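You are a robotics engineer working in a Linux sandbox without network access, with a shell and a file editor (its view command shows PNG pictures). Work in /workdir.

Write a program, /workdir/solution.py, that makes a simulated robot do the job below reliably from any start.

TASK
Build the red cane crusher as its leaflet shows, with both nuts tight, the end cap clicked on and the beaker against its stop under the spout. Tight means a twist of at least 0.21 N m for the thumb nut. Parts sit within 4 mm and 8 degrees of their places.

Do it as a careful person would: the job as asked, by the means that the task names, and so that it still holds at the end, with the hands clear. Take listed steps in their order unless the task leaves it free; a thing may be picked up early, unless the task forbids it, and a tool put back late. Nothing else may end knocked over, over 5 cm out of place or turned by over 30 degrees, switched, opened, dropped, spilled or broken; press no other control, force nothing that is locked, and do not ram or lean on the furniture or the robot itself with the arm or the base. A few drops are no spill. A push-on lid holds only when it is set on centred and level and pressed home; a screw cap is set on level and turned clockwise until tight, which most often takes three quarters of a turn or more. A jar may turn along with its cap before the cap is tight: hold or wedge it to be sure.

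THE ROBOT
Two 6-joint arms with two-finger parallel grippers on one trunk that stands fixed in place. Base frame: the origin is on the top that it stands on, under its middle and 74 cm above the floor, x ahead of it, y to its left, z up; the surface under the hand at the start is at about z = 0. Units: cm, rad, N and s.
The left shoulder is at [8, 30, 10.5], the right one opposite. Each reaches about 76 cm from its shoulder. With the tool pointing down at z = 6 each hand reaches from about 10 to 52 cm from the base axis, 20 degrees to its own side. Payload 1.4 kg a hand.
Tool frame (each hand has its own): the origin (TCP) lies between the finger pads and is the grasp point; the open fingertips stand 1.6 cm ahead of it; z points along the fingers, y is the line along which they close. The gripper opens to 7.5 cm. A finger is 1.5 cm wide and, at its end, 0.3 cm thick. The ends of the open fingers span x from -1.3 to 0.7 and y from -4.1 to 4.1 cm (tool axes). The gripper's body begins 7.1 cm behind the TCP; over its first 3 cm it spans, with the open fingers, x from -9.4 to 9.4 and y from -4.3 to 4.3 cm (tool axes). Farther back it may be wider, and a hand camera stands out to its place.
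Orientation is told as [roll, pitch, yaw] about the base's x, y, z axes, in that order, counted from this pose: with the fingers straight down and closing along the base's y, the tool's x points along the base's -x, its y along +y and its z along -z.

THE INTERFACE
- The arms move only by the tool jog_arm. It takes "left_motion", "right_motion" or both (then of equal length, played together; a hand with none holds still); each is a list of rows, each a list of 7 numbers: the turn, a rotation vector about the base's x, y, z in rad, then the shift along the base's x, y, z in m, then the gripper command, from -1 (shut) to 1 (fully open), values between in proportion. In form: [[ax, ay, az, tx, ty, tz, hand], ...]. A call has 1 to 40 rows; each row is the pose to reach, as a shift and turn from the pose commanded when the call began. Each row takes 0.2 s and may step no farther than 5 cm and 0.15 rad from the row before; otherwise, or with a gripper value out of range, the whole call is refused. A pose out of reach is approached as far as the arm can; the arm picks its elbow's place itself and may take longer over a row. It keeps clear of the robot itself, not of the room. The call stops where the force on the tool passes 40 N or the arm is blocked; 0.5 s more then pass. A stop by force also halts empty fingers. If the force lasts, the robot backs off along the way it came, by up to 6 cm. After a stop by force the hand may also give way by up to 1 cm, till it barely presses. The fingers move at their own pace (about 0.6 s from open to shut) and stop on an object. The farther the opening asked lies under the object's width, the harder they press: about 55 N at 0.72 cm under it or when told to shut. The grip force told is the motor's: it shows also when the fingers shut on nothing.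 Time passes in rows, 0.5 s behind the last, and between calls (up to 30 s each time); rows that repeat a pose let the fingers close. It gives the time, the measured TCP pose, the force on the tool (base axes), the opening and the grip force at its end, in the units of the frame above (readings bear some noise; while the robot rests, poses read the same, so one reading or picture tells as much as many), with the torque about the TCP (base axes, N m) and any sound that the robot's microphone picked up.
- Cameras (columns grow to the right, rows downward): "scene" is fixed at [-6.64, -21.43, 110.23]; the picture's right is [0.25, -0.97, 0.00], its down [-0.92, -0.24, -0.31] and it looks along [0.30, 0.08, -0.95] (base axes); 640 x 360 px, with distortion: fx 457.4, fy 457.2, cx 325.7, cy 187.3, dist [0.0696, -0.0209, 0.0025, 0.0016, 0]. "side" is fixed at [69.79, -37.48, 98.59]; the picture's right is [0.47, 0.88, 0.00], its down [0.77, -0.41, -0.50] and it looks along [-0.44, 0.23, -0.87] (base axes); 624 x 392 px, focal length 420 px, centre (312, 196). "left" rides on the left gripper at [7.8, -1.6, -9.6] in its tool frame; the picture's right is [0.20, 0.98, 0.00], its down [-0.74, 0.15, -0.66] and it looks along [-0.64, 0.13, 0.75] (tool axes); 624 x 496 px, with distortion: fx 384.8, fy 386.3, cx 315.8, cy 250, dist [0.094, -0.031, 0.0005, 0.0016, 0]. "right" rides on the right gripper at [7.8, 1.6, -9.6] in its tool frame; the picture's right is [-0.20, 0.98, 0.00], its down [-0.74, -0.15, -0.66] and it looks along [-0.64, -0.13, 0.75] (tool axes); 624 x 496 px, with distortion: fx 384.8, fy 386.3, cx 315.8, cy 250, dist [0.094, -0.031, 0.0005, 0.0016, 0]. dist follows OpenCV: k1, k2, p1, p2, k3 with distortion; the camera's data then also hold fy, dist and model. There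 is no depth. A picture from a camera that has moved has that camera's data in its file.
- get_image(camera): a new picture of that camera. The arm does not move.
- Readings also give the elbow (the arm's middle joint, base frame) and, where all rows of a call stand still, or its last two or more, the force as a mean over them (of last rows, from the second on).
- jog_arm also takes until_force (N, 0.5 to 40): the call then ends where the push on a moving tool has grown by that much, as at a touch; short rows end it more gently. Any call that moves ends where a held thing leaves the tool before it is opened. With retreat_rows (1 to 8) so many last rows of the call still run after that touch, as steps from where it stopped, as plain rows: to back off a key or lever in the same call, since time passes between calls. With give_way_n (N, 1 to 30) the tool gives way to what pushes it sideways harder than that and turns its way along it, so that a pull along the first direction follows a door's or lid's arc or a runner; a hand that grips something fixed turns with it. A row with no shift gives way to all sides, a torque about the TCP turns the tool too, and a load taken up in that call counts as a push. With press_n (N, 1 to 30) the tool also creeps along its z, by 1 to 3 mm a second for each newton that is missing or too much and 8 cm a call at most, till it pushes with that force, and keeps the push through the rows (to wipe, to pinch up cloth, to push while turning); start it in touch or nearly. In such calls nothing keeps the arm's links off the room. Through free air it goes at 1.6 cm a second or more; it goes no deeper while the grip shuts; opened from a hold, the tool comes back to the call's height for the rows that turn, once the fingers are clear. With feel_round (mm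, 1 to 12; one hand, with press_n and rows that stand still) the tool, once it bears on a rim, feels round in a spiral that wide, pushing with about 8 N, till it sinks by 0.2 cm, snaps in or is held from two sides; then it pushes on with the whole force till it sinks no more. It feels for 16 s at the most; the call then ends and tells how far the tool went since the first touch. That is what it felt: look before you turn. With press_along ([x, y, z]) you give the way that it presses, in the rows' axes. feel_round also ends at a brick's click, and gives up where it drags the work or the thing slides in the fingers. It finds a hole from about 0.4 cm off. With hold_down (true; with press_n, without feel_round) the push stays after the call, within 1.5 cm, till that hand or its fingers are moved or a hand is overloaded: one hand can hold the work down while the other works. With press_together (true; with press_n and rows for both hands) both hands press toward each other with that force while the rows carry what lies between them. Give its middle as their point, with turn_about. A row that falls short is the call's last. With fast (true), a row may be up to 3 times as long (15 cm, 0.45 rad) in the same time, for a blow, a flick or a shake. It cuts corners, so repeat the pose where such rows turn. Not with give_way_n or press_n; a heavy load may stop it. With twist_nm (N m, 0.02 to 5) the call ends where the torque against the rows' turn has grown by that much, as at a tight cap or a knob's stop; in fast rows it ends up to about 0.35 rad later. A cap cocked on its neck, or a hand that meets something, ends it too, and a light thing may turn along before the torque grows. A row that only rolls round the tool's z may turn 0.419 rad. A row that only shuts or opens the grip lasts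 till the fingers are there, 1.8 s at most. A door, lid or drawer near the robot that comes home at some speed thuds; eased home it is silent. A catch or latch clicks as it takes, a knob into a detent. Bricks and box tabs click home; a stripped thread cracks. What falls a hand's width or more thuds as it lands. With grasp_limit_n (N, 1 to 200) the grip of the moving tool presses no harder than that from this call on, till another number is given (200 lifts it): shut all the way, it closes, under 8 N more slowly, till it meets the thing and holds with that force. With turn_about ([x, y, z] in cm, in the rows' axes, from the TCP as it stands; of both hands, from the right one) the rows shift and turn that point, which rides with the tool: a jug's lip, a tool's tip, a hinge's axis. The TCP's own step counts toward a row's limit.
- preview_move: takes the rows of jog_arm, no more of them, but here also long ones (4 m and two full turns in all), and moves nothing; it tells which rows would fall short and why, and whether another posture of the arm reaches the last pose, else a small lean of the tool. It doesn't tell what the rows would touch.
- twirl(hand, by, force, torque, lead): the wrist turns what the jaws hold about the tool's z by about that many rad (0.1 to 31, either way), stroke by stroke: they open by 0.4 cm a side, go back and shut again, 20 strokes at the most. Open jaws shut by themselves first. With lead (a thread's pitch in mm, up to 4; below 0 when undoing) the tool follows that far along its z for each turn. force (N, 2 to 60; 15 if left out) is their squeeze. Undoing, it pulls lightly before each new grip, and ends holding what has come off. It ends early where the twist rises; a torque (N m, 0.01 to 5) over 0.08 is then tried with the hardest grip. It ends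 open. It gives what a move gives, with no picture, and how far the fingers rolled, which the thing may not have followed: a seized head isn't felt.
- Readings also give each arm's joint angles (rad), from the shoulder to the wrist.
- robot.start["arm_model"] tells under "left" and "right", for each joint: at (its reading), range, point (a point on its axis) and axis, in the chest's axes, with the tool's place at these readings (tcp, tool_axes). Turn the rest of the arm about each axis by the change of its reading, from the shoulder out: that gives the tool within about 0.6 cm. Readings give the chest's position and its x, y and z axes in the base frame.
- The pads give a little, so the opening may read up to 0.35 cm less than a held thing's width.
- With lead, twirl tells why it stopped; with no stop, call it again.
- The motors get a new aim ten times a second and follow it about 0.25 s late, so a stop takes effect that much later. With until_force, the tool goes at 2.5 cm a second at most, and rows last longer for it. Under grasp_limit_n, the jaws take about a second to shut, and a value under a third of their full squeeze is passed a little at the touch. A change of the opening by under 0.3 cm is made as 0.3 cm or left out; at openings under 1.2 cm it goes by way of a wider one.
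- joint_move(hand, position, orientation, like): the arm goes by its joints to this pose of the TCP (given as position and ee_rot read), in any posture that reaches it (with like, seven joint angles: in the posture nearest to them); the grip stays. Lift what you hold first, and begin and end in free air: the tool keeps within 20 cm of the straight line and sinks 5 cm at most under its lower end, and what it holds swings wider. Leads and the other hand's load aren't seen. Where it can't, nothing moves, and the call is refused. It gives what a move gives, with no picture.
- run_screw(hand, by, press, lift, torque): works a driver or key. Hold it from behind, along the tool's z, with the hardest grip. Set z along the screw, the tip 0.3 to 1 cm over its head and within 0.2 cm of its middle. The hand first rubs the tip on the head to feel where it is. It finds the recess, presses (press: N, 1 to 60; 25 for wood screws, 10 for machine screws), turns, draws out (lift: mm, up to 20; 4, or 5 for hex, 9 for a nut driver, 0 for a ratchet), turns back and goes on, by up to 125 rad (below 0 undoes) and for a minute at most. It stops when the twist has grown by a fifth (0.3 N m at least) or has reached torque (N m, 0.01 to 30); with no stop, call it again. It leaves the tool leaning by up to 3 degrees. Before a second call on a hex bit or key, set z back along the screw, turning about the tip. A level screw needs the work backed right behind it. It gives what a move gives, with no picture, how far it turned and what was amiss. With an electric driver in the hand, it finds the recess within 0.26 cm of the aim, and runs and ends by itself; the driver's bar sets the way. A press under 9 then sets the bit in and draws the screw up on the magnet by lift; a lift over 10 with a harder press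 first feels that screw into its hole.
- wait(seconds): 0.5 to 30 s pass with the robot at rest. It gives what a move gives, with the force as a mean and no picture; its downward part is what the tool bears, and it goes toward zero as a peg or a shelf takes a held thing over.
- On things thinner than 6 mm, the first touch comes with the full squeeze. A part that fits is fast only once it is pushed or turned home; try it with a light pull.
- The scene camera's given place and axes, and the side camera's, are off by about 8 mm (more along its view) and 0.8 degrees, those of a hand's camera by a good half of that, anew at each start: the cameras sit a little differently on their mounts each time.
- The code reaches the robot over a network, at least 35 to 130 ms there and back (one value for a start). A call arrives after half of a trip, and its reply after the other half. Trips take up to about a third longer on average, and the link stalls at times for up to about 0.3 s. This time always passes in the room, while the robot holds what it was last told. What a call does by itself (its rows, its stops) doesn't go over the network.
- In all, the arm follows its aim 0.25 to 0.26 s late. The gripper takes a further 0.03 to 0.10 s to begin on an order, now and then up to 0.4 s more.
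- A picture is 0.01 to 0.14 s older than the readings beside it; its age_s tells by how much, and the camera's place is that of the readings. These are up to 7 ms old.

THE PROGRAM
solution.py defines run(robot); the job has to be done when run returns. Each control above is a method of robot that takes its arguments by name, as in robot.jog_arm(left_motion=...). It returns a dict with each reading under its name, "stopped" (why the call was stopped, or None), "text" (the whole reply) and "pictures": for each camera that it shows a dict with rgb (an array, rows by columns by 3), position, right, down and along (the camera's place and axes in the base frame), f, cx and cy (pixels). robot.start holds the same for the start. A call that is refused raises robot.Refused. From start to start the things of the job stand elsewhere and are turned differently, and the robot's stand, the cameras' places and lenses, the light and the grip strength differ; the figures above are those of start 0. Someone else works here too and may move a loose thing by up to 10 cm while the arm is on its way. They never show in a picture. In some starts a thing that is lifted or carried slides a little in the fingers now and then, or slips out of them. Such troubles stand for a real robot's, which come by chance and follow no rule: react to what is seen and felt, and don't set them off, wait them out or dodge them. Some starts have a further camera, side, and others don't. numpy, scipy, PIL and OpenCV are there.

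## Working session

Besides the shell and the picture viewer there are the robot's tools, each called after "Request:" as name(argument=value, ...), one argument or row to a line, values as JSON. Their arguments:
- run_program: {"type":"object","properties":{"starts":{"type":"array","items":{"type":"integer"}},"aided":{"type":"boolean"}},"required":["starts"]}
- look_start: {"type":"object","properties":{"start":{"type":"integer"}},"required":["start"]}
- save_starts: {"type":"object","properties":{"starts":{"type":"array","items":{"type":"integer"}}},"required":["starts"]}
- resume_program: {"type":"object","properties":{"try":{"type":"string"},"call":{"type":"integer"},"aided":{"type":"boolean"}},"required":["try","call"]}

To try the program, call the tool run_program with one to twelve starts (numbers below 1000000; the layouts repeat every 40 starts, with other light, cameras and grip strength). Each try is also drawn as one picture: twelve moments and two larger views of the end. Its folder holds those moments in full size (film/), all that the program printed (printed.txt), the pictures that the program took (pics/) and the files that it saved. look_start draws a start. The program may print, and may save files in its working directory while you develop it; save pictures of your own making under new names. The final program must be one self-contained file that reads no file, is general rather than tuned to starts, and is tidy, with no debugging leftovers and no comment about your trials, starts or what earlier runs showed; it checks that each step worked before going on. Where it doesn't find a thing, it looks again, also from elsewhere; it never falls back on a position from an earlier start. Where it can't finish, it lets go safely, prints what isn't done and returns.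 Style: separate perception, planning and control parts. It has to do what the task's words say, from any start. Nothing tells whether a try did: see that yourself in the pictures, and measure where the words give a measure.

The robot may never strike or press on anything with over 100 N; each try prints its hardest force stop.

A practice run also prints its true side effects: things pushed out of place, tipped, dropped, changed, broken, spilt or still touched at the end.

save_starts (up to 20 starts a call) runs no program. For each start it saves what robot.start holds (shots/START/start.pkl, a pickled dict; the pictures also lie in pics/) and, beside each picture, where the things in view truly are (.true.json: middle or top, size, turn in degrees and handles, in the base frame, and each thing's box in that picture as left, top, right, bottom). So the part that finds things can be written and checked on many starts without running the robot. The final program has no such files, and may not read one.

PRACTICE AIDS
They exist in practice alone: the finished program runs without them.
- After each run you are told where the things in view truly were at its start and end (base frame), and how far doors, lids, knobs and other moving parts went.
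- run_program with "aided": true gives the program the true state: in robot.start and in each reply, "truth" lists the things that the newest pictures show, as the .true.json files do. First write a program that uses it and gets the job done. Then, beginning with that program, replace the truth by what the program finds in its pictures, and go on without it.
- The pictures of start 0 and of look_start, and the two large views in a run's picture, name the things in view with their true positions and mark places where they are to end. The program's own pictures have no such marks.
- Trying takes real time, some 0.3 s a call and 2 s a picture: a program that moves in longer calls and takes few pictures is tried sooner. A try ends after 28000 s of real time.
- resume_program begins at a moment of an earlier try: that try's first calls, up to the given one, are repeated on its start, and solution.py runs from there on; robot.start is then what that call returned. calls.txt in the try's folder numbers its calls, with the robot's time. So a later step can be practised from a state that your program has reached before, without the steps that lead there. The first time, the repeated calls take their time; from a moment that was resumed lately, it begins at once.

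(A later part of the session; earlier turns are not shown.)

View /workdir/tmp/a.png

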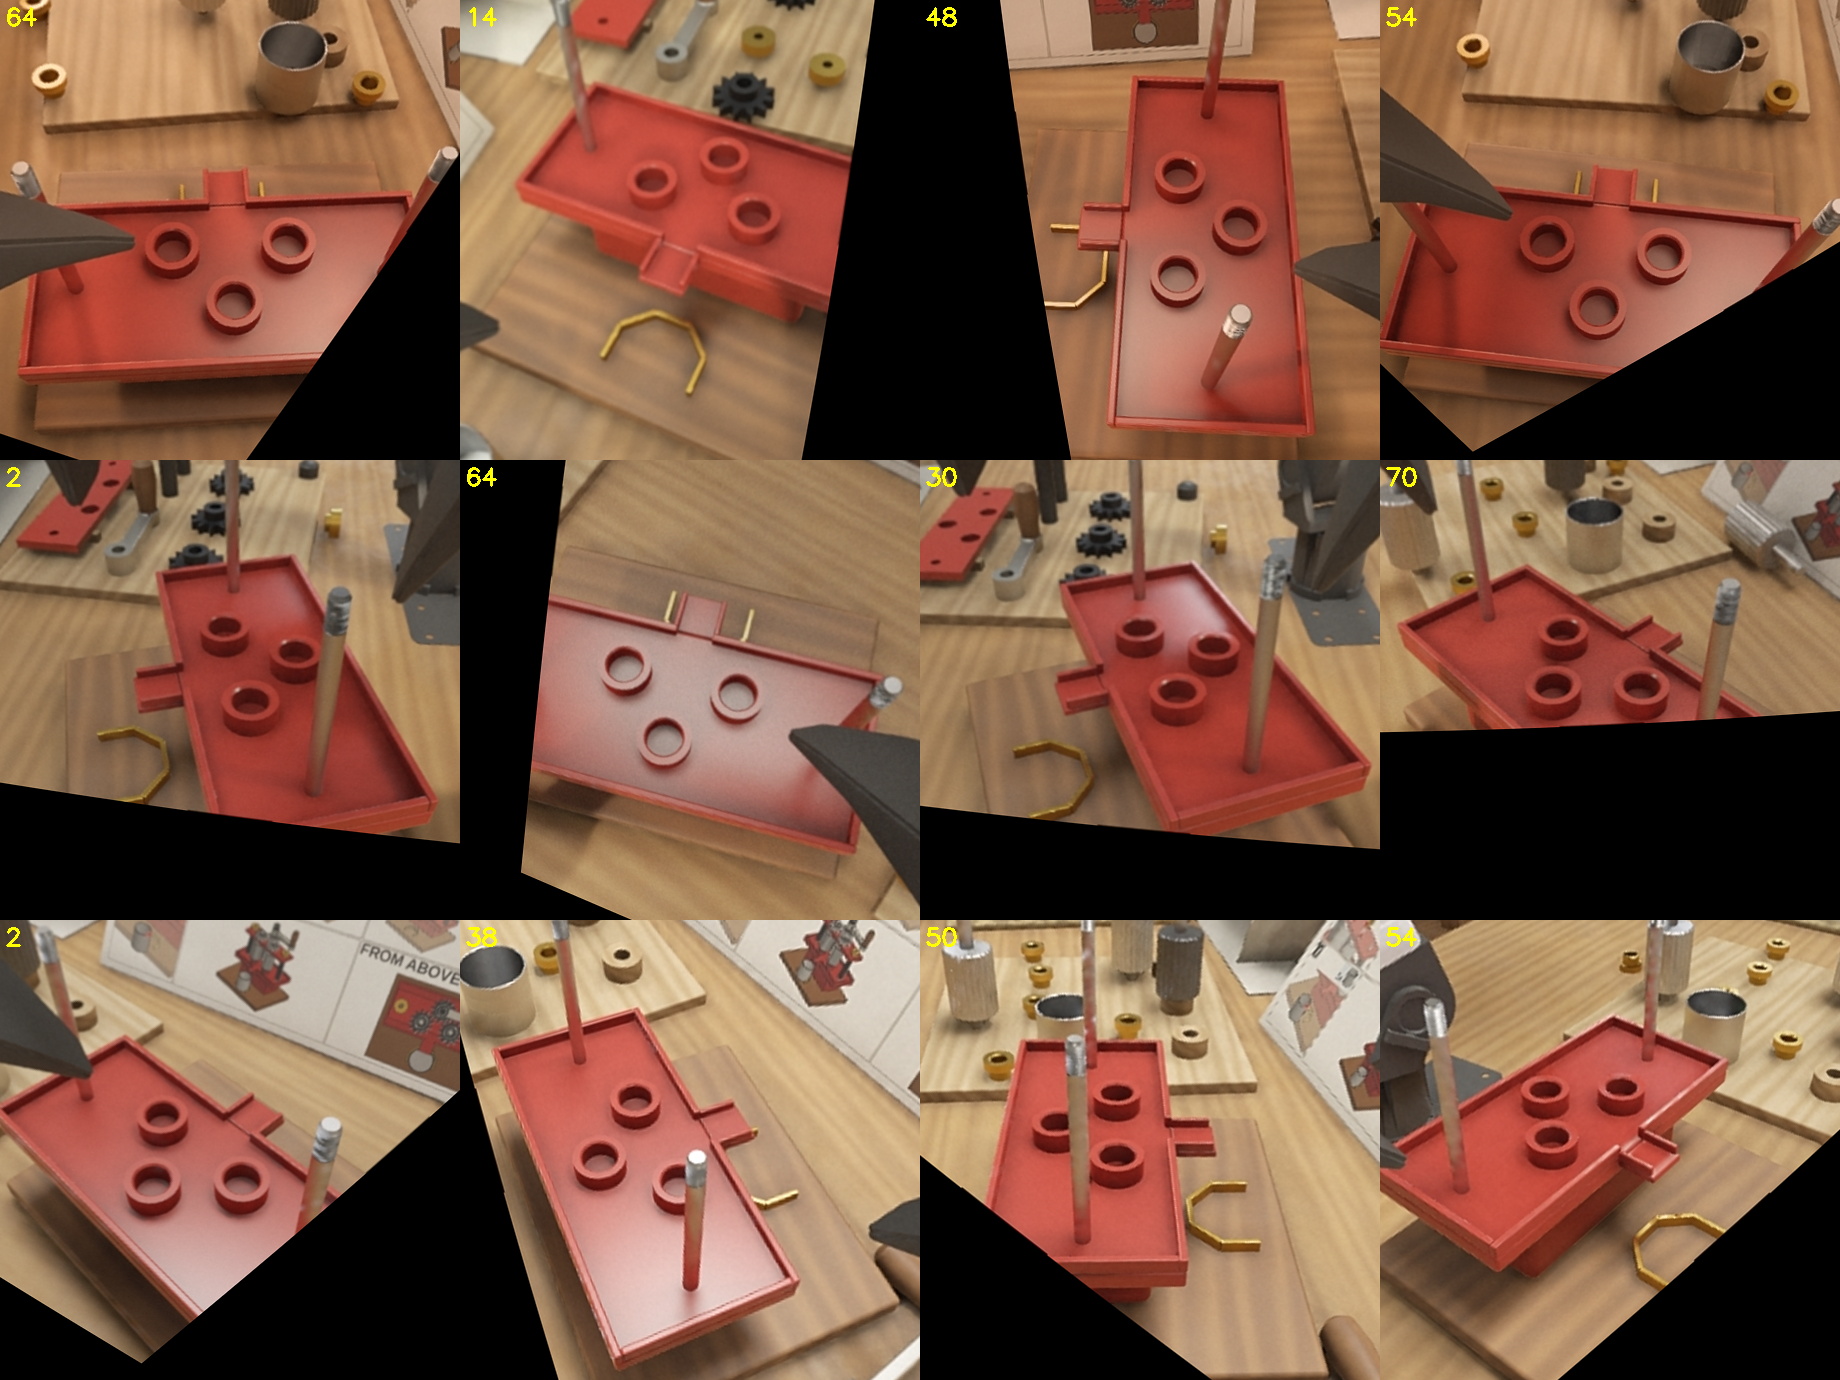

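```bash
cd /workdir; sed -i 's/^        print(h,p.round(1),.err./        log(h,p.round(1),"err"/' dev/ex0.py; cat >> dev/ex0.py <<'E'
LOG=None
def log(*a):
    global LOG
    LOG=LOG or open('log.txt','w'); print(*a,file=LOG,flush=True)
def aim(h,c,t,q0,px=(0,-0.3)):
    from scipy.optimize import least_squares
    mc,M=cam_mount(h)
    def f(q):
        p,R,_=fk(h,q); cc=p+R@mc
        return np.r_[(cc-c)/2,(R@M@unit([px[0],px[1],1])-unit(np.array(t)-cc))*30,(q-q0)*0.2]
    return least_squares(f,np.clip(q0,LO+0.06,HI-0.06),bounds=(LO+0.05,HI-0.05)).x
E
cat > tmp/r3.py <<'E'
H=np.array([0,-0.3,1.25,1.4,1.57,0])
def plan():
    P=[]
    for roll,g in[(0,1),(0,-1),(1.57,1),(1.57,-1),(-1.57,1),(-1.57,-1),(0.8,0.2),(-0.8,0.2)]:
        ql=np.array([0.35,0.0,1.3,1.35,1.57,roll]); p,R,(S,E,J,W)=fk('left',ql)
        t=W+R@[0,0,8]
        qr=aim('right',t+np.array([-11,-30,2]),t,np.array([0.9,-0.5,1.7,0.7,1.57,0]),(0,-0.28))
        P.append((ql,g,qr))
    return P
def run(robot):
    np.set_printoptions(precision=3,suppress=True)
    b=Bot(robot)
    for h in('left','right'): lift(b,h); b.jgo(h,H)
    for ql,g,qr in plan():
        b.jgo('left',ql,g=g,hold=4); b.jgo('right',qr,hold=2); b.pic('right'); b.pic('scene')
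    b.jgo('right',H)
    b.jgo('left',H,g=1)
    for c,t in [((25,-15,32),(6,30,10)),((32,-15,35),(0,0,15)),((32,-15,35),(0,0,45)),((32,-15,38),(10,30,40))]:
        b.jgo('right',aim('right',np.array(c),t,np.array([0.4,-0.2,1.5,0.9,2.3,1]),(0,-0.25)),hold=2); b.pic('right')
if __name__=='__main__':
    for ql,g,qr in plan(): print(fk('left',ql)[0].round(1),qr.round(2),fk('right',qr)[0].round(1),pts('right',qr)[:,2].min())
    for c,t in [((25,-15,32),(6,30,10)),((32,-15,35),(0,0,15)),((32,-15,35),(0,0,45)),((32,-15,38),(10,30,40))]:
        qr=aim('right',np.array(c),t,np.array([0.4,-0.2,1.5,0.9,2.3,1]),(0,-0.25));print(qr.round(2),fk('right',qr)[0].round(1),pts('right',qr).min(0),pts('right',qr).max(0))
E
./mk.sh tmp/r3.py; python3 solution.py
```

```text
[35.6 19.2 26. ] [ 1.07 -0.13  1.22  0.93  1.62 -0.68] [27.3  1.2 39.7] 36.39413948754385
[35.6 19.2 26. ] [ 1.07 -0.13  1.22  0.93  1.62 -0.68] [27.3  1.2 39.7] 36.39413948754385
[37.7 13.7 28.1] [ 1.07 -0.13  1.22  0.93  1.62 -0.68] [27.3  1.2 39.7] 36.39413948754385
[37.7 13.7 28.1] [ 1.07 -0.13  1.22  0.93  1.62 -0.68] [27.3  1.2 39.7] 36.39413948754385
[40.7 22.  28.1] [ 1.07 -0.13  1.22  0.93  1.62 -0.68] [27.3  1.2 39.7] 36.39413948754385
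[40.7 22.  28.1] [ 1.07 -0.13  1.22  0.93  1.62 -0.68] [27.3  1.2 39.7] 36.39413948754385
[35.6 15.8 26.6] [ 1.07 -0.13  1.22  0.93  1.62 -0.68] [27.3  1.2 39.7] 36.39413948754385
[37.7 21.8 26.6] [ 1.07 -0.13  1.22  0.93  1.62 -0.68] [27.3  1.2 39.7] 36.39413948754385
[ 0.42 -0.28  2.35  0.47  0.09  2.01] [20.5 -5.  26.4] [ 16.09163425 -23.64786971  16.93473502] [33.18055166 -1.97708847 36.40637834]
[ 0.45 -0.44  2.35  1.49  0.32  2.01] [12.4 -7.9 22.7] [  8.49072647 -28.52445401  15.41399328] [24.97994431 -5.70227616 32.81361756]
[ 0.45  0.76  0.09 -1.49  0.09  0.42] [28.9 -0.3 58.4] [ 23.53031865 -20.9680476   50.32378924] [42.30574224  1.7984744  63.99006248]
[ 0.51 -0.4   1.57  0.94  0.49 -1.63] [24.7 -5.1 40.2] [ 14.97809271 -23.73216356  36.1180785 ] [34.17210467 -2.43780755 52.69015837]
```

```bash
cd /workdir; sed -i 's/for c,t in \[((25,-15,32).*\]:/for c,t in [((25,-22,32),(6,30,10)),((32,-20,38),(10,30,40))]:/' tmp/r3.py; ./mk.sh tmp/r3.py; python3 solution.py | tail -2
```

```text
[-0.03 -0.61  2.45  1.49  0.09  2.01] [ 19.5 -13.5  26.2] [  9.99325859 -32.23200266  16.69819775] [ 25.00744422 -11.61938802  34.68579442]
[ 0.27 -0.65  1.92  0.69  0.32 -1.82] [24.7 -9.9 39.4] [ 14.62989109 -28.33583865  34.15167377] [33.81988189 -7.84841765 47.43300631]
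```

Request:
run_program(
  starts=[22],
)

```text
start 22: the program ran to its end; ended at 70 s after 48 calls; force stops 0; side effects: none; picture: runs/006_start22/film.png
truly, at the start (base frame, cm): crusher base middle [25.9, 28.5, 9.3], turned 82.0 degrees; juice beaker middle [23.4, 50.6, 3.6], turned -3.0 degrees; brass bush middle [17.6, 48.3, 2.1], turned 168.0 degrees; brass bush middle [21.1, 59.0, 2.1], turned 21.0 degrees; brass bush middle [8.3, 64.2, 0.9], turned -157.0 degrees; brass bush middle [29.1, 53.9, 2.1], turned 179.0 degrees; brass bush middle [22.0, 66.1, 2.1], turned 27.0 degrees; brass bush middle [21.6, 73.0, 2.1], turned -50.0 degrees; long roll middle [34.7, 58.9, 8.6], turned -95.0 degrees; short roll middle [31.5, 66.5, 6.9], turned -38.0 degrees; short roll middle [15.6, 57.6, 6.9], turned 98.0 degrees; spacer sleeve middle [28.5, -7.7, 5.4], turned -90.0 degrees; spacer sleeve middle [28.5, -13.5, 5.4], turned -90.0 degrees; top plate middle [36.0, -2.5, 2.6], turned -90.0 degrees; gear middle [22.0, 7.0, 2.2], turned -90.0 degrees; gear middle [22.0, -1.5, 2.2], turned -90.0 degrees
truly, at the end (base frame, cm): crusher base middle [25.9, 28.5, 9.3], turned 82.0 degrees; juice beaker middle [23.4, 50.6, 3.6], turned -3.0 degrees; brass bush middle [17.6, 48.3, 2.1], turned 168.0 degrees; brass bush middle [21.1, 59.0, 2.1], turned 21.0 degrees; brass bush middle [8.3, 64.2, 0.9], turned -157.0 degrees; brass bush middle [29.1, 53.9, 2.1], turned 179.0 degrees; brass bush middle [22.0, 66.1, 2.1], turned 27.0 degrees; brass bush middle [21.6, 73.0, 2.1], turned -50.0 degrees; long roll middle [34.7, 58.9, 8.6], turned -95.0 degrees; short roll middle [31.5, 66.5, 6.9], turned -38.0 degrees; short roll middle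 [15.6, 57.6, 6.9], turned 98.0 degrees; spacer sleeve middle [28.5, -7.7, 5.4], turned -90.0 degrees; spacer sleeve middle [28.5, -13.5, 5.4], turned -90.0 degrees; top plate middle [36.0, -2.5, 2.6], turned -90.0 degrees; gear middle [22.0, 7.0, 2.2], turned -90.0 degrees; gear middle [22.0, -1.5, 2.2], turned -90.0 degrees
```

```bash
cd /workdir; cat >> dev/cal.py <<'E'
def calib(run):
    x=pickle.load(open(run+'/gauge.bin','rb'));D,_,_=data(run);out={}
    for a,h in enumerate(('left','right')):
        y=x[7+a*24:7+(a+1)*24];out[h]=dict(off=y[6:12],tau=y[12:18],mc=D[h]['mc']+y[3:6],mR=rv(y[:3])@D[h]['mR'])
    return out
def truefk(C,h,last,full=False):
    Q=ik(h,last[h+'_position'],rpy(*last[h+'_ee_rot']))[None]
    r=fkv(h,Q+C[h]['off']+C[h]['tau']*grav(h,Q),full);return [a[0] for a in r]
def calviews(run,C):
    V=load(run)
    for i,v in enumerate(V):
        v['i']=i+1
        if v['cam'] in C:
            p,R=truefk(C,v['cam'],v['last']);v['c']=p+R@C[v['cam']]['mc'];v['R']=R@C[v['cam']]['mR']
    return V
def plane(v,o,ex,ey,xr,yr,ppc=20,grid=True):
    xs=np.arange(xr[0],xr[1],1/ppc);ys=np.arange(yr[0],yr[1],1/ppc)
    W=o+xs[None,:,None]*ex+ys[:,None,None]*ey
    u=proj(v,W)[0].reshape(len(ys),len(xs),2).astype(np.float32)
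    im=cv2.remap(v['rgb'][:,:,::-1],u[...,0],u[...,1],cv2.INTER_CUBIC)
    if grid:
        g=im.copy();st=grid if grid is not True else 2
        for x in np.arange(np.ceil(xr[0]/st)*st,xr[1],st):
            k=int(round((x-xr[0])*ppc));cv2.line(g,(k,0),(k,len(ys)),(255,255,0),1);cv2.putText(im,'%g'%x,(k-6,10),0,0.35,(0,255,255),1)
        for y in np.arange(np.ceil(yr[0]/st)*st,yr[1],st):
            k=int(round((y-yr[0])*ppc));cv2.line(g,(0,k),(len(xs),k),(255,255,0),1);cv2.putText(im,'%g'%y,(0,k+3),0,0.35,(0,255,255),1)
        im=cv2.addWeighted(im,0.75,g,0.25,0)
    return im
E
cat > tmp/t.py <<'E'
import sys;sys.path.insert(0,'/workdir/dev');sys.path.insert(0,'/workdir')
from cal import *
from mont import mont
C=calib('runs/005_start22');pickle.dump(C,open('tmp/C22.pkl','wb'))
V=[v for v in calviews('runs/006_start22',C) if v['cam']=='right']
ims=[]
for k in range(6):
    v=V[k];p,R=truefk(C,'left',v['last']);print(R.T@(v['c']-p))
    v['rgb']=(255*(v['rgb']/255.)**0.6).astype(np.uint8)
    ims.append(plane(v,p,R[:,0] if k<2 else R[:,1],R[:,2],(-13,13),(-27,4),23))
mont(ims,3)
E
python3 tmp/t.py
```

```text
[ -3.04 -31.83 -11.7 ]
[ -3.   -31.83 -11.77]
[ 27.28   1.11 -11.69]
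[ 27.31   1.2  -11.71]
[-36.2   -1.37 -11.73]
[-36.14  -1.35 -11.66]
```

View /workdir/tmp/a.png

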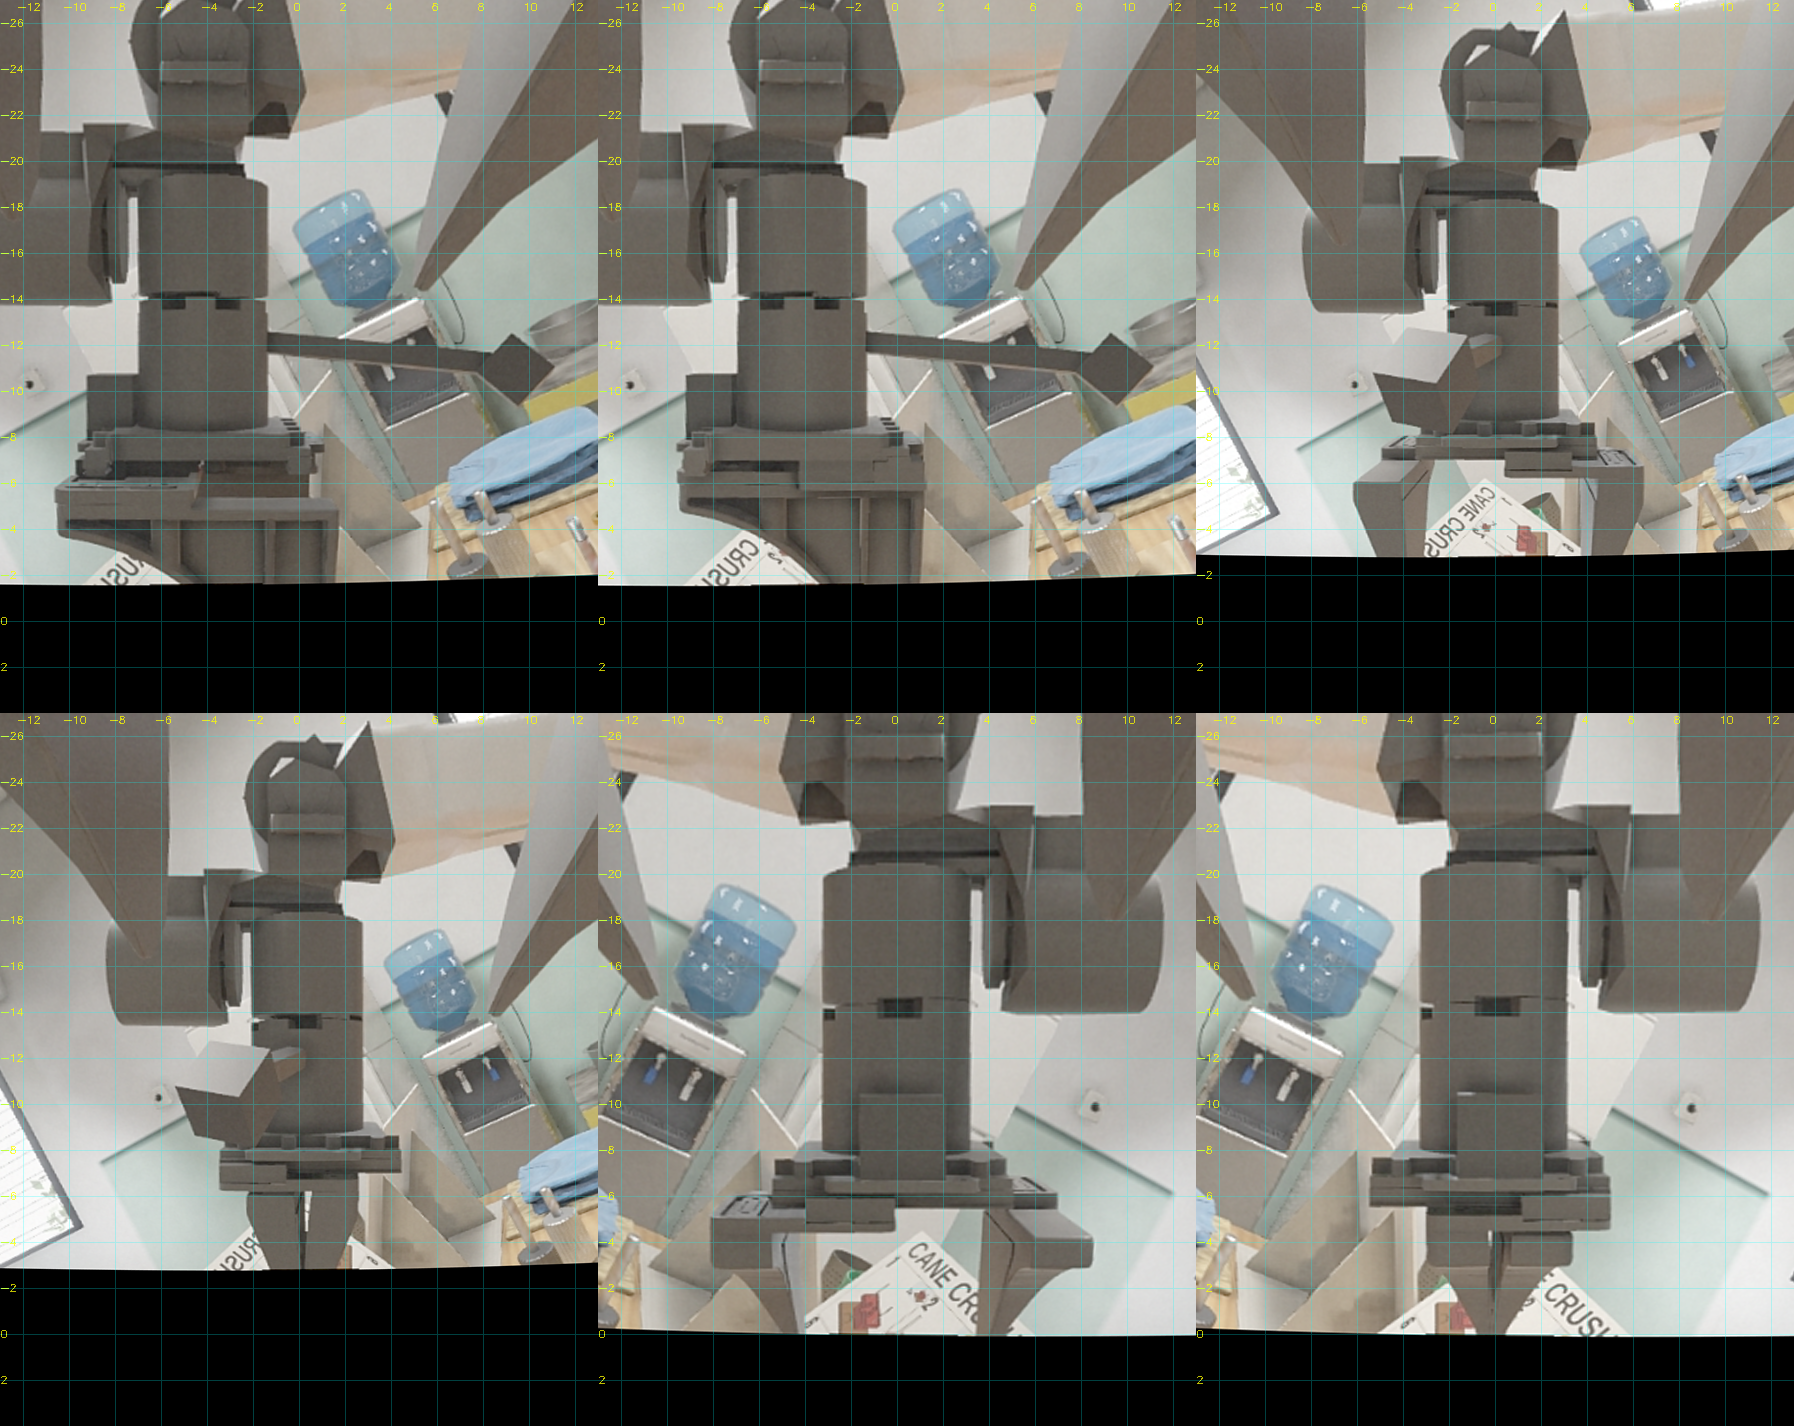

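```bash
cd /workdir; sed -i 's/t=W+R@\[0,0,8\]/t=p+R@[-2,0,-2]/; s/np.array(\[-11,-30,2\])/np.array([-9.5,-25,0])/; s/(0,-0.28))/(0,-0.33))/; s/for c,t in \[((25,-22,32).*\]:/for c,t in []:/; s/; b.pic(.scene.)//' tmp/r3.py; ./mk.sh tmp/r3.py; python3 solution.py; python3 mont.py 006 3 1 17 18 2
```

```text
[35.6 19.2 26. ] [ 0.9  -0.11  1.57  0.52  1.32 -0.4 ] [30.8  5.2 32.3] 26.729939566298064
[35.6 19.2 26. ] [ 0.9  -0.11  1.57  0.52  1.32 -0.4 ] [30.8  5.2 32.3] 26.729939566298064
[37.7 13.7 28.1] [ 0.84 -0.17  1.58  0.57  1.29 -0.5 ] [31.7  2.3 33.4] 28.041821651684362
[37.7 13.7 28.1] [ 0.84 -0.17  1.58  0.57  1.29 -0.5 ] [31.7  2.3 33.4] 28.041821651684362
[40.7 22.  28.1] [ 0.89 -0.01  1.43  0.55  1.34 -0.48] [33.3  6.8 33.4] 28.04153616043615
[40.7 22.  28.1] [ 0.89 -0.01  1.43  0.55  1.34 -0.48] [33.3  6.8 33.4] 28.04153616043615
[35.6 15.8 26.6] [ 0.87 -0.17  1.6   0.55  1.3  -0.43] [30.7  3.4 32.7] 27.131939880667854
[37.7 21.8 26.6] [ 0.91 -0.05  1.5   0.53  1.33 -0.41] [31.9  6.6 32.7] 27.11984693866473
```

Request:
run_program(
  starts=[22],
  aided=true,
)

```text
start 22: the program ran to its end; ended at 53 s after 34 calls; force stops 0; side effects: none; picture: runs/007_start22/film.png
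truly, at the start (base frame, cm): crusher base middle [25.9, 28.5, 9.3], turned 82.0 degrees; juice beaker middle [23.4, 50.6, 3.6], turned -3.0 degrees; brass bush middle [17.6, 48.3, 2.1], turned 168.0 degrees; brass bush middle [21.1, 59.0, 2.1], turned 21.0 degrees; brass bush middle [8.3, 64.2, 0.9], turned -157.0 degrees; brass bush middle [29.1, 53.9, 2.1], turned 179.0 degrees; brass bush middle [22.0, 66.1, 2.1], turned 27.0 degrees; brass bush middle [21.6, 73.0, 2.1], turned -50.0 degrees; long roll middle [34.7, 58.9, 8.6], turned -95.0 degrees; short roll middle [31.5, 66.5, 6.9], turned -38.0 degrees; short roll middle [15.6, 57.6, 6.9], turned 98.0 degrees; spacer sleeve middle [28.5, -7.7, 5.4], turned -90.0 degrees; spacer sleeve middle [28.5, -13.5, 5.4], turned -90.0 degrees; top plate middle [36.0, -2.5, 2.6], turned -90.0 degrees; gear middle [22.0, 7.0, 2.2], turned -90.0 degrees; gear middle [22.0, -1.5, 2.2], turned -90.0 degrees
truly, at the end (base frame, cm): crusher base middle [25.9, 28.5, 9.3], turned 82.0 degrees; juice beaker middle [23.4, 50.6, 3.6], turned -3.0 degrees; brass bush middle [17.6, 48.3, 2.1], turned 168.0 degrees; brass bush middle [21.1, 59.0, 2.1], turned 21.0 degrees; brass bush middle [8.3, 64.2, 0.9], turned -157.0 degrees; brass bush middle [29.1, 53.9, 2.1], turned 179.0 degrees; brass bush middle [22.0, 66.1, 2.1], turned 27.0 degrees; brass bush middle [21.6, 73.0, 2.1], turned -50.0 degrees; long roll middle [34.7, 58.9, 8.6], turned -95.0 degrees; short roll middle [31.5, 66.5, 6.9], turned -38.0 degrees; short roll middle [15.6, 57.6, 6.9], turned 98.0 degrees; spacer sleeve middle [28.5, -7.7, 5.4], turned -90.0 degrees; spacer sleeve middle [28.5, -13.5, 5.4], turned -90.0 degrees; top plate middle [36.0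, -2.5, 2.6], turned -90.0 degrees; gear middle [22.0, 7.0, 2.2], turned -90.0 degrees; gear middle [22.0, -1.5, 2.2], turned -90.0 degrees
```

```bash
cd /workdir; sed -i "s/^C=calib.*/C=pickle.load(open('tmp\/C22.pkl','rb'))/; s/006_start22/007_start22/; s/(-13,13),(-27,4),23/(-11,9),(-9,3),30,1/" tmp/t.py; cp tmp/a.png tmp/b.png; python3 tmp/t.py
```

```text
[ -0.01 -26.64  -3.21]
[ -0.04 -26.6   -3.21]
[24.49  1.53 -3.25]
[24.44  1.59 -3.24]
[-28.79  -2.05  -3.06]
[-28.75  -1.9   -3.13]
```

View /workdir/tmp/a.png

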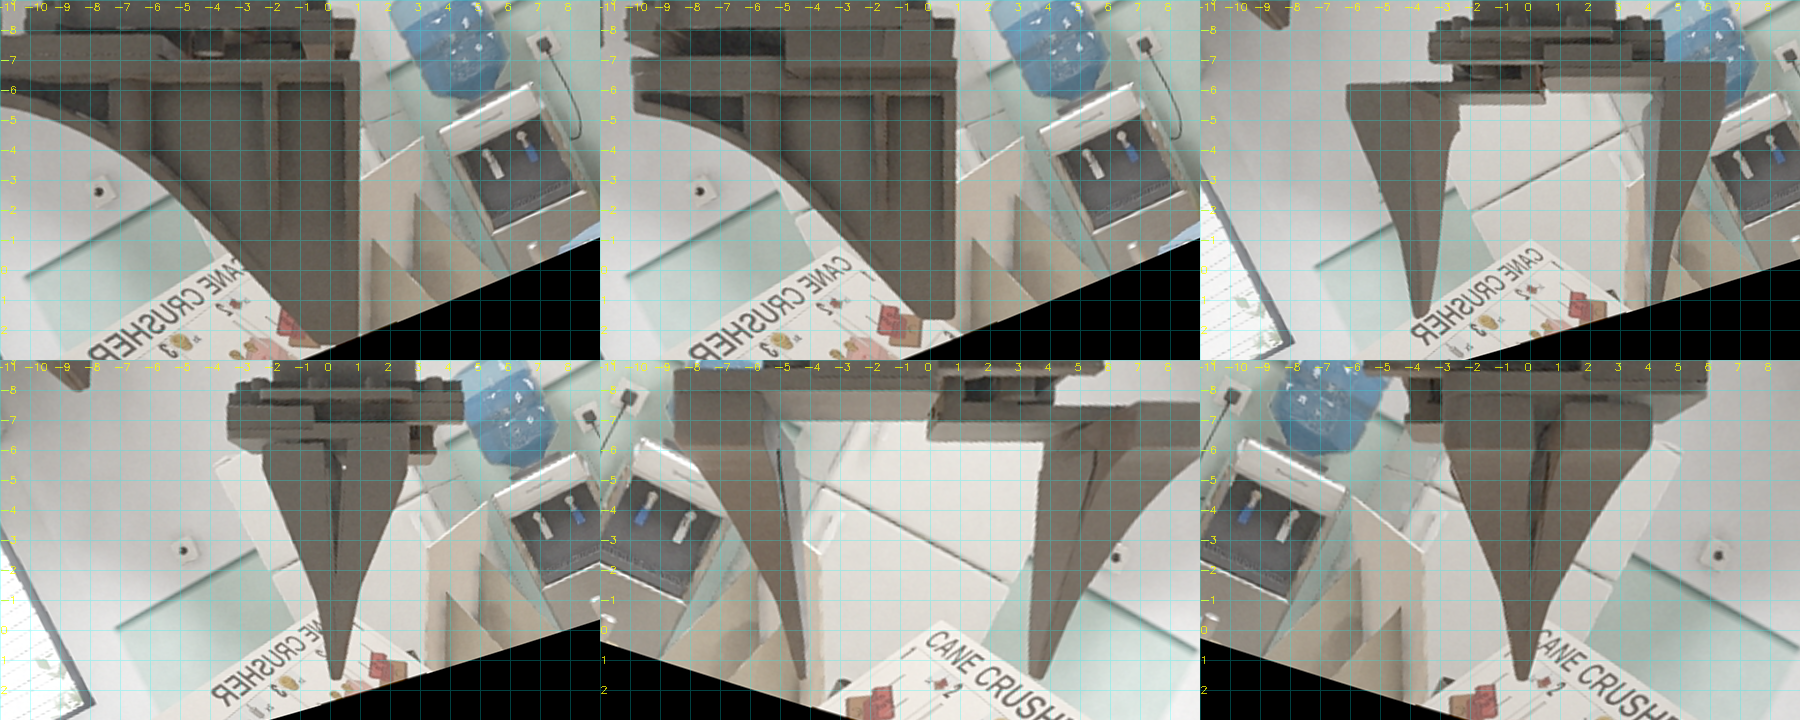

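View /workdir/tmp/b.png

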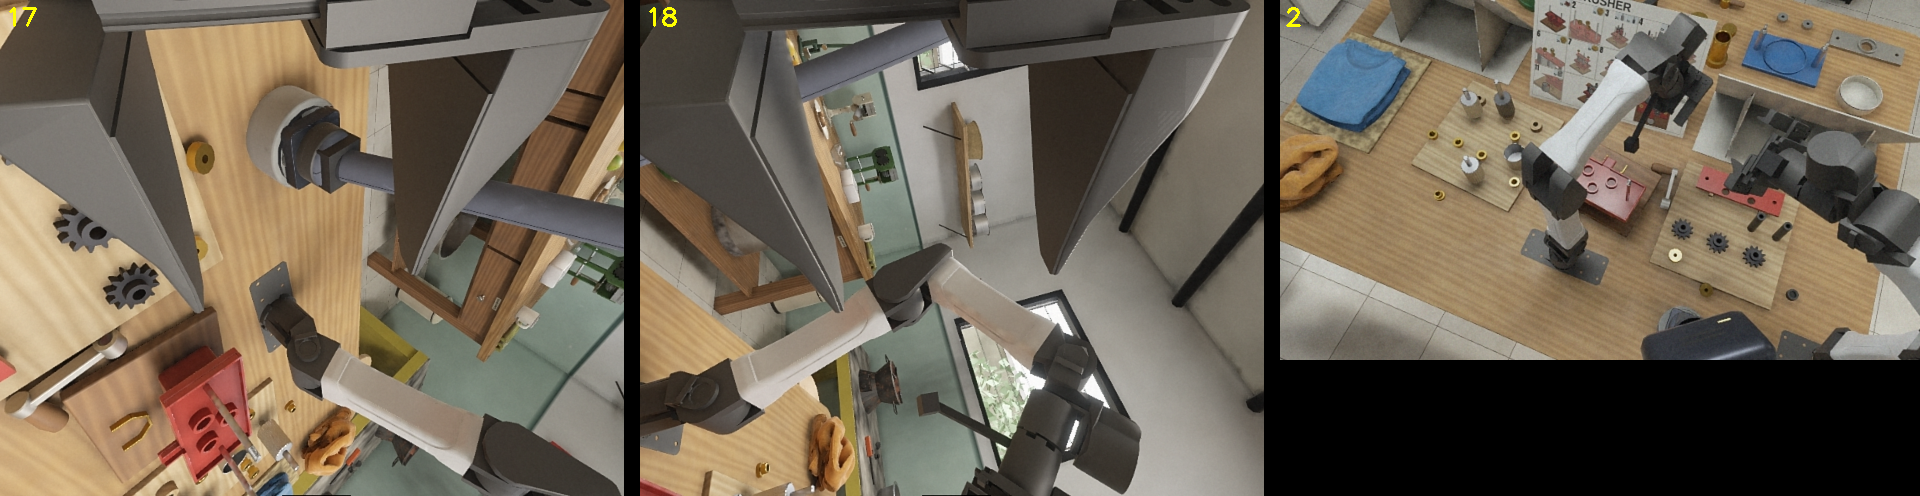

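```bash
cd /workdir
cat > tmp/t.py <<'E'
import sys;sys.path.insert(0,'/workdir/dev');sys.path.insert(0,'/workdir')
from cal import *
from mont import mont
def V(s,c):
    p=pickle.load(open(f'shots/{s}/start.pkl','rb'))['pictures'][c]
    return dict(rgb=p['rgb'],R=np.array([p['right'],p['down'],p['along']]).T,c=np.array(p['position']),K=np.array([[p['f'],0,p['cx']],[0,p.get('fy',p['f']),p['cy']],[0,0,1]]),dist=np.array(p.get('dist',[0]*5),float))
ims=[]
for s,c,ax in[(30,'scene',0),(28,'scene',0),(32,'scene',0),(14,'scene',1),(23,'scene',1),(7,'side',0)]:
    v=V(s,c);print(v['c']);ims.append(plane(v,np.zeros(3),np.eye(3)[ax],np.array([0,0,-1.]),(-30,20),(-90,5),6,10))
mont(ims,6)
E
python3 tmp/t.py
```

```text
[ -6.37 119.49  96.68]
[-12.15 -68.92 125.35]
[ 14.02  39.62 144.42]
[ 59.23  30.56 143.98]
[ 43.54  14.26 120.3 ]
[ -40.52 -101.1   159.28]
```

View /workdir/tmp/a.png

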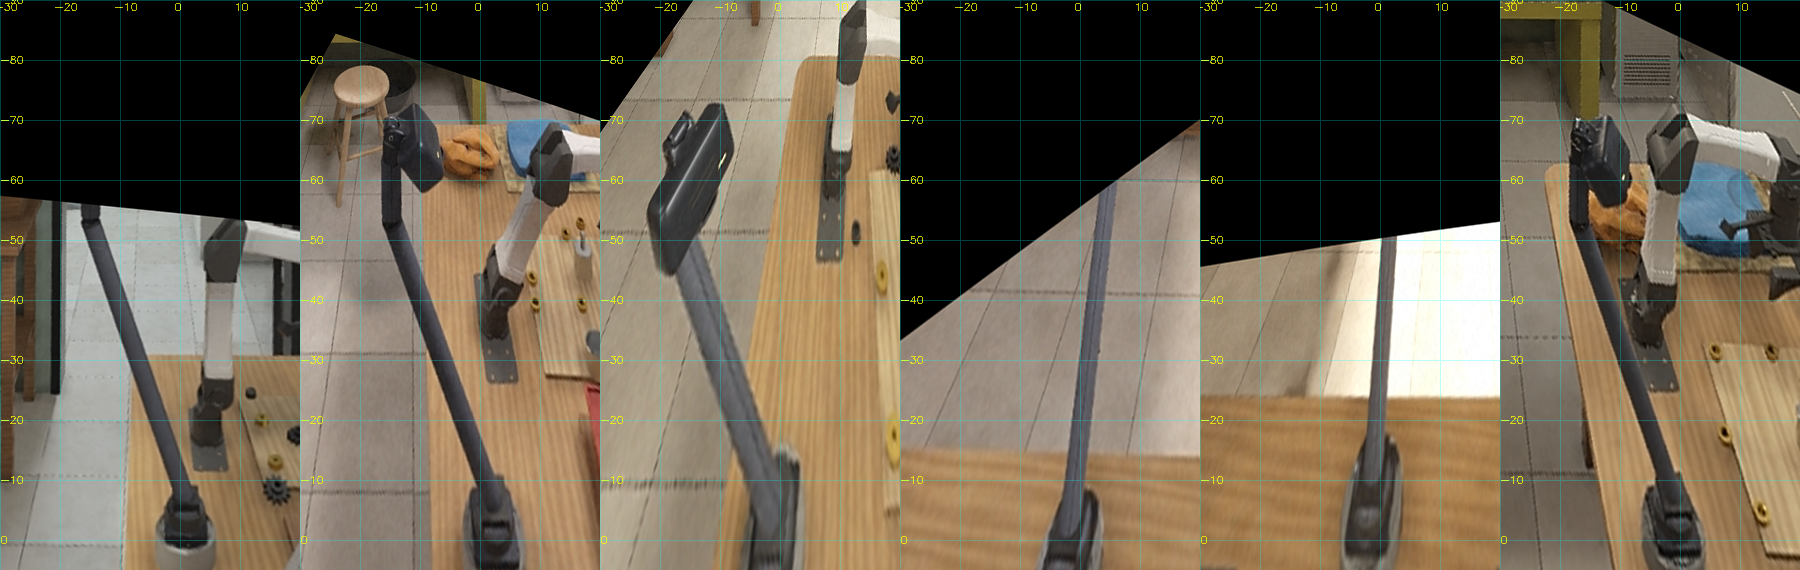

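Request:
run_program(
  starts=[0,7],
  aided=true,
)

```text
start 0: the program ran to its end; ended at 164 s after 75 calls; force stops 0; side effects: none; picture: runs/008_start0/film.png
truly, at the start (base frame, cm): crusher base middle [24.2, -6.3, 9.3], turned 106.0 degrees; juice beaker middle [32.4, 13.6, 3.6], turned 36.0 degrees; brass bush middle [18.2, 31.8, 2.1], turned -159.0 degrees; brass bush middle [20.4, 13.2, 2.1], turned 0.0 degrees; brass bush middle [28.6, 20.8, 2.1], turned 161.0 degrees; brass bush middle [43.0, 29.2, 2.1], turned 139.0 degrees; brass bush middle [39.3, 41.9, 0.9], turned -7.0 degrees; brass bush middle [28.2, 29.3, 2.1], turned 69.0 degrees; long roll middle [35.3, 26.4, 8.4], turned 79.0 degrees; short roll middle [17.6, 18.6, 6.9], turned 91.0 degrees; short roll middle [47.6, 8.3, 2.1], turned -5.0 degrees; spacer sleeve middle [32.4, -43.8, 5.4], turned -97.0 degrees; spacer sleeve middle [31.7, -49.5, 5.4], turned -97.0 degrees; top plate middle [40.5, -39.5, 2.6], turned -97.0 degrees; gear middle [27.7, -28.4, 2.2], turned -97.0 degrees; gear middle [26.7, -36.8, 2.2], turned -97.0 degrees
truly, at the end (base frame, cm): crusher base middle [24.2, -6.3, 9.3], turned 106.0 degrees; juice beaker middle [32.4, 13.6, 3.6], turned 36.0 degrees; brass bush middle [18.2, 31.8, 2.1], turned -159.0 degrees; brass bush middle [20.4, 13.2, 2.1], turned 0.0 degrees; brass bush middle [28.6, 20.8, 2.1], turned 161.0 degrees; brass bush middle [43.0, 29.2, 2.1], turned 139.0 degrees; brass bush middle [28.2, 29.3, 2.1], turned 69.0 degrees; long roll middle [35.3, 26.4, 8.4], turned 79.0 degrees; short roll middle [17.6, 18.6, 6.9], turned 91.0 degrees; short roll middle [47.6, 8.3, 2.1], turned -5.0 degrees; spacer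 sleeve middle [32.4, -43.8, 5.4], turned -97.0 degrees; spacer sleeve middle [31.7, -49.5, 5.4], turned -97.0 degrees; top plate middle [40.5, -39.5, 2.6], turned -97.0 degrees; gear middle [27.7, -28.4, 2.2], turned -97.0 degrees; gear middle [26.7, -36.8, 2.2], turned -97.0 degrees; gear middle [25.7, -45.3, 2.2], turned -97.0 degrees

start 7: the program ran to its end; ended at 328 s after 151 calls; force stops 0; side effects: none; picture: runs/008_start7/film.png
truly, at the start (base frame, cm): crusher base middle [27.0, -15.6, 9.3], turned 174.0 degrees; juice beaker middle [34.4, 0.1, 3.6], turned 130.0 degrees; brass bush middle [29.9, 24.7, 2.1], turned -65.0 degrees; brass bush middle [15.0, 13.1, 0.9], turned -99.0 degrees; brass bush middle [18.4, 24.6, 2.1], turned 127.0 degrees; brass bush middle [40.4, -1.4, 2.1], turned 179.0 degrees; brass bush middle [34.5, 19.9, 2.1], turned 137.0 degrees; brass bush middle [16.2, 2.8, 2.1], turned 10.0 degrees; long roll middle [36.5, 8.3, 8.4], turned 72.0 degrees; short roll middle [29.2, 10.4, 6.9], turned 17.0 degrees; short roll middle [44.4, 33.7, 2.2], turned 175.0 degrees; spacer sleeve middle [34.4, -51.0, 5.4], turned -92.0 degrees; spacer sleeve middle [34.2, -56.8, 5.4], turned -92.0 degrees; top plate middle [42.0, -46.1, 2.6], turned -92.0 degrees; gear middle [28.5, -33.5, 2.2], turned 179.0 degrees; gear middle [27.9, -48.8, 2.2], turned -174.0 degrees
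truly, at the end (base frame, cm): crusher base middle [27.0, -15.6, 9.3], turned 174.0 degrees; juice beaker middle [34.4, 0.1, 3.6], turned 130.0 degrees; brass bush middle [29.9, 24.7, 2.1], turned -65.0 degrees; brass bush middle [15.0, 13.1, 0.9], turned -99.0 degrees; brass bush middle [18.4, 24.6, 2.1], turned 127.0 degrees; brass bush middle [40.4, -1.4, 2.1], turned 179.0 degrees; brass bush middle [34.5, 19.9, 2.1], turned 137.0 degrees; brass bush middle [16.2, 2.8, 2.1], turned 10.0 degrees; long roll middle [36.5, 8.3, 8.4], turned 72.0 degrees; short roll middle [29.2, 10.4, 6.9], turned 17.0 degrees; short roll middle [44.4, 33.7, 2.2], turned 175.0 degrees; spacer sleeve middle [34.4, -51.0, 5.4], turned -92.0 degrees; spacer sleeve middle [34.2, -56.8, 5.4], turned -92.0 degrees; top plate middle [42.0, -46.1, 2.6], turned -92.0 degrees; gear middle [28.5, -33.5, 2.2], turned 179.0 degrees; gear middle [27.9, -48.8, 2.2], turned -174.0 degrees
```

```bash
cd /workdir
grep -h 'reach\|short\|no free' runs/008*/log.txt | cut -c1-250 | head; (OMP_NUM_THREADS=1 python3 -c "
import sys;sys.path.insert(0,'dev')
from cal import *
for s in (0,7): pickle.dump(calib(f'runs/005_start{s}'),open(f'tmp/C{s}.pkl','wb'))
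")
cat > tmp/t.py <<'E'
import sys;sys.path.insert(0,'/workdir/dev');sys.path.insert(0,'/workdir')
from cal import *
from mont import mont
s=int(sys.argv[1]);V=calviews(f'runs/008_start{s}',pickle.load(open(f'tmp/C{s}.pkl','rb')))
ims=[]
for a in sys.argv[2:]:
    k,half=a.split(':')
    for v in V[int(k)*4:int(k)*4+4]:
        im=warp(v,np.array(eval(v['tag'])),float(half),230);im=(255*(im/255.)**0.8).astype(np.uint8);cv2.putText(im,str(v['i']),(3,18),0,0.6,(0,255,255),2);ims.append(im)
mont(ims,8)
E
python3 tmp/t.py 0 0:3 1:3 2:3 3:3.5 4:7 5:2.5 6:7; cp tmp/a.png tmp/b.png;  python3 tmp/t.py 7 0:3 1:3 2:3 3:7 4:7 5:11 6:8 7:7 8:4 9:2.5 10:2.5 11:7
```

```text
(no output)
```

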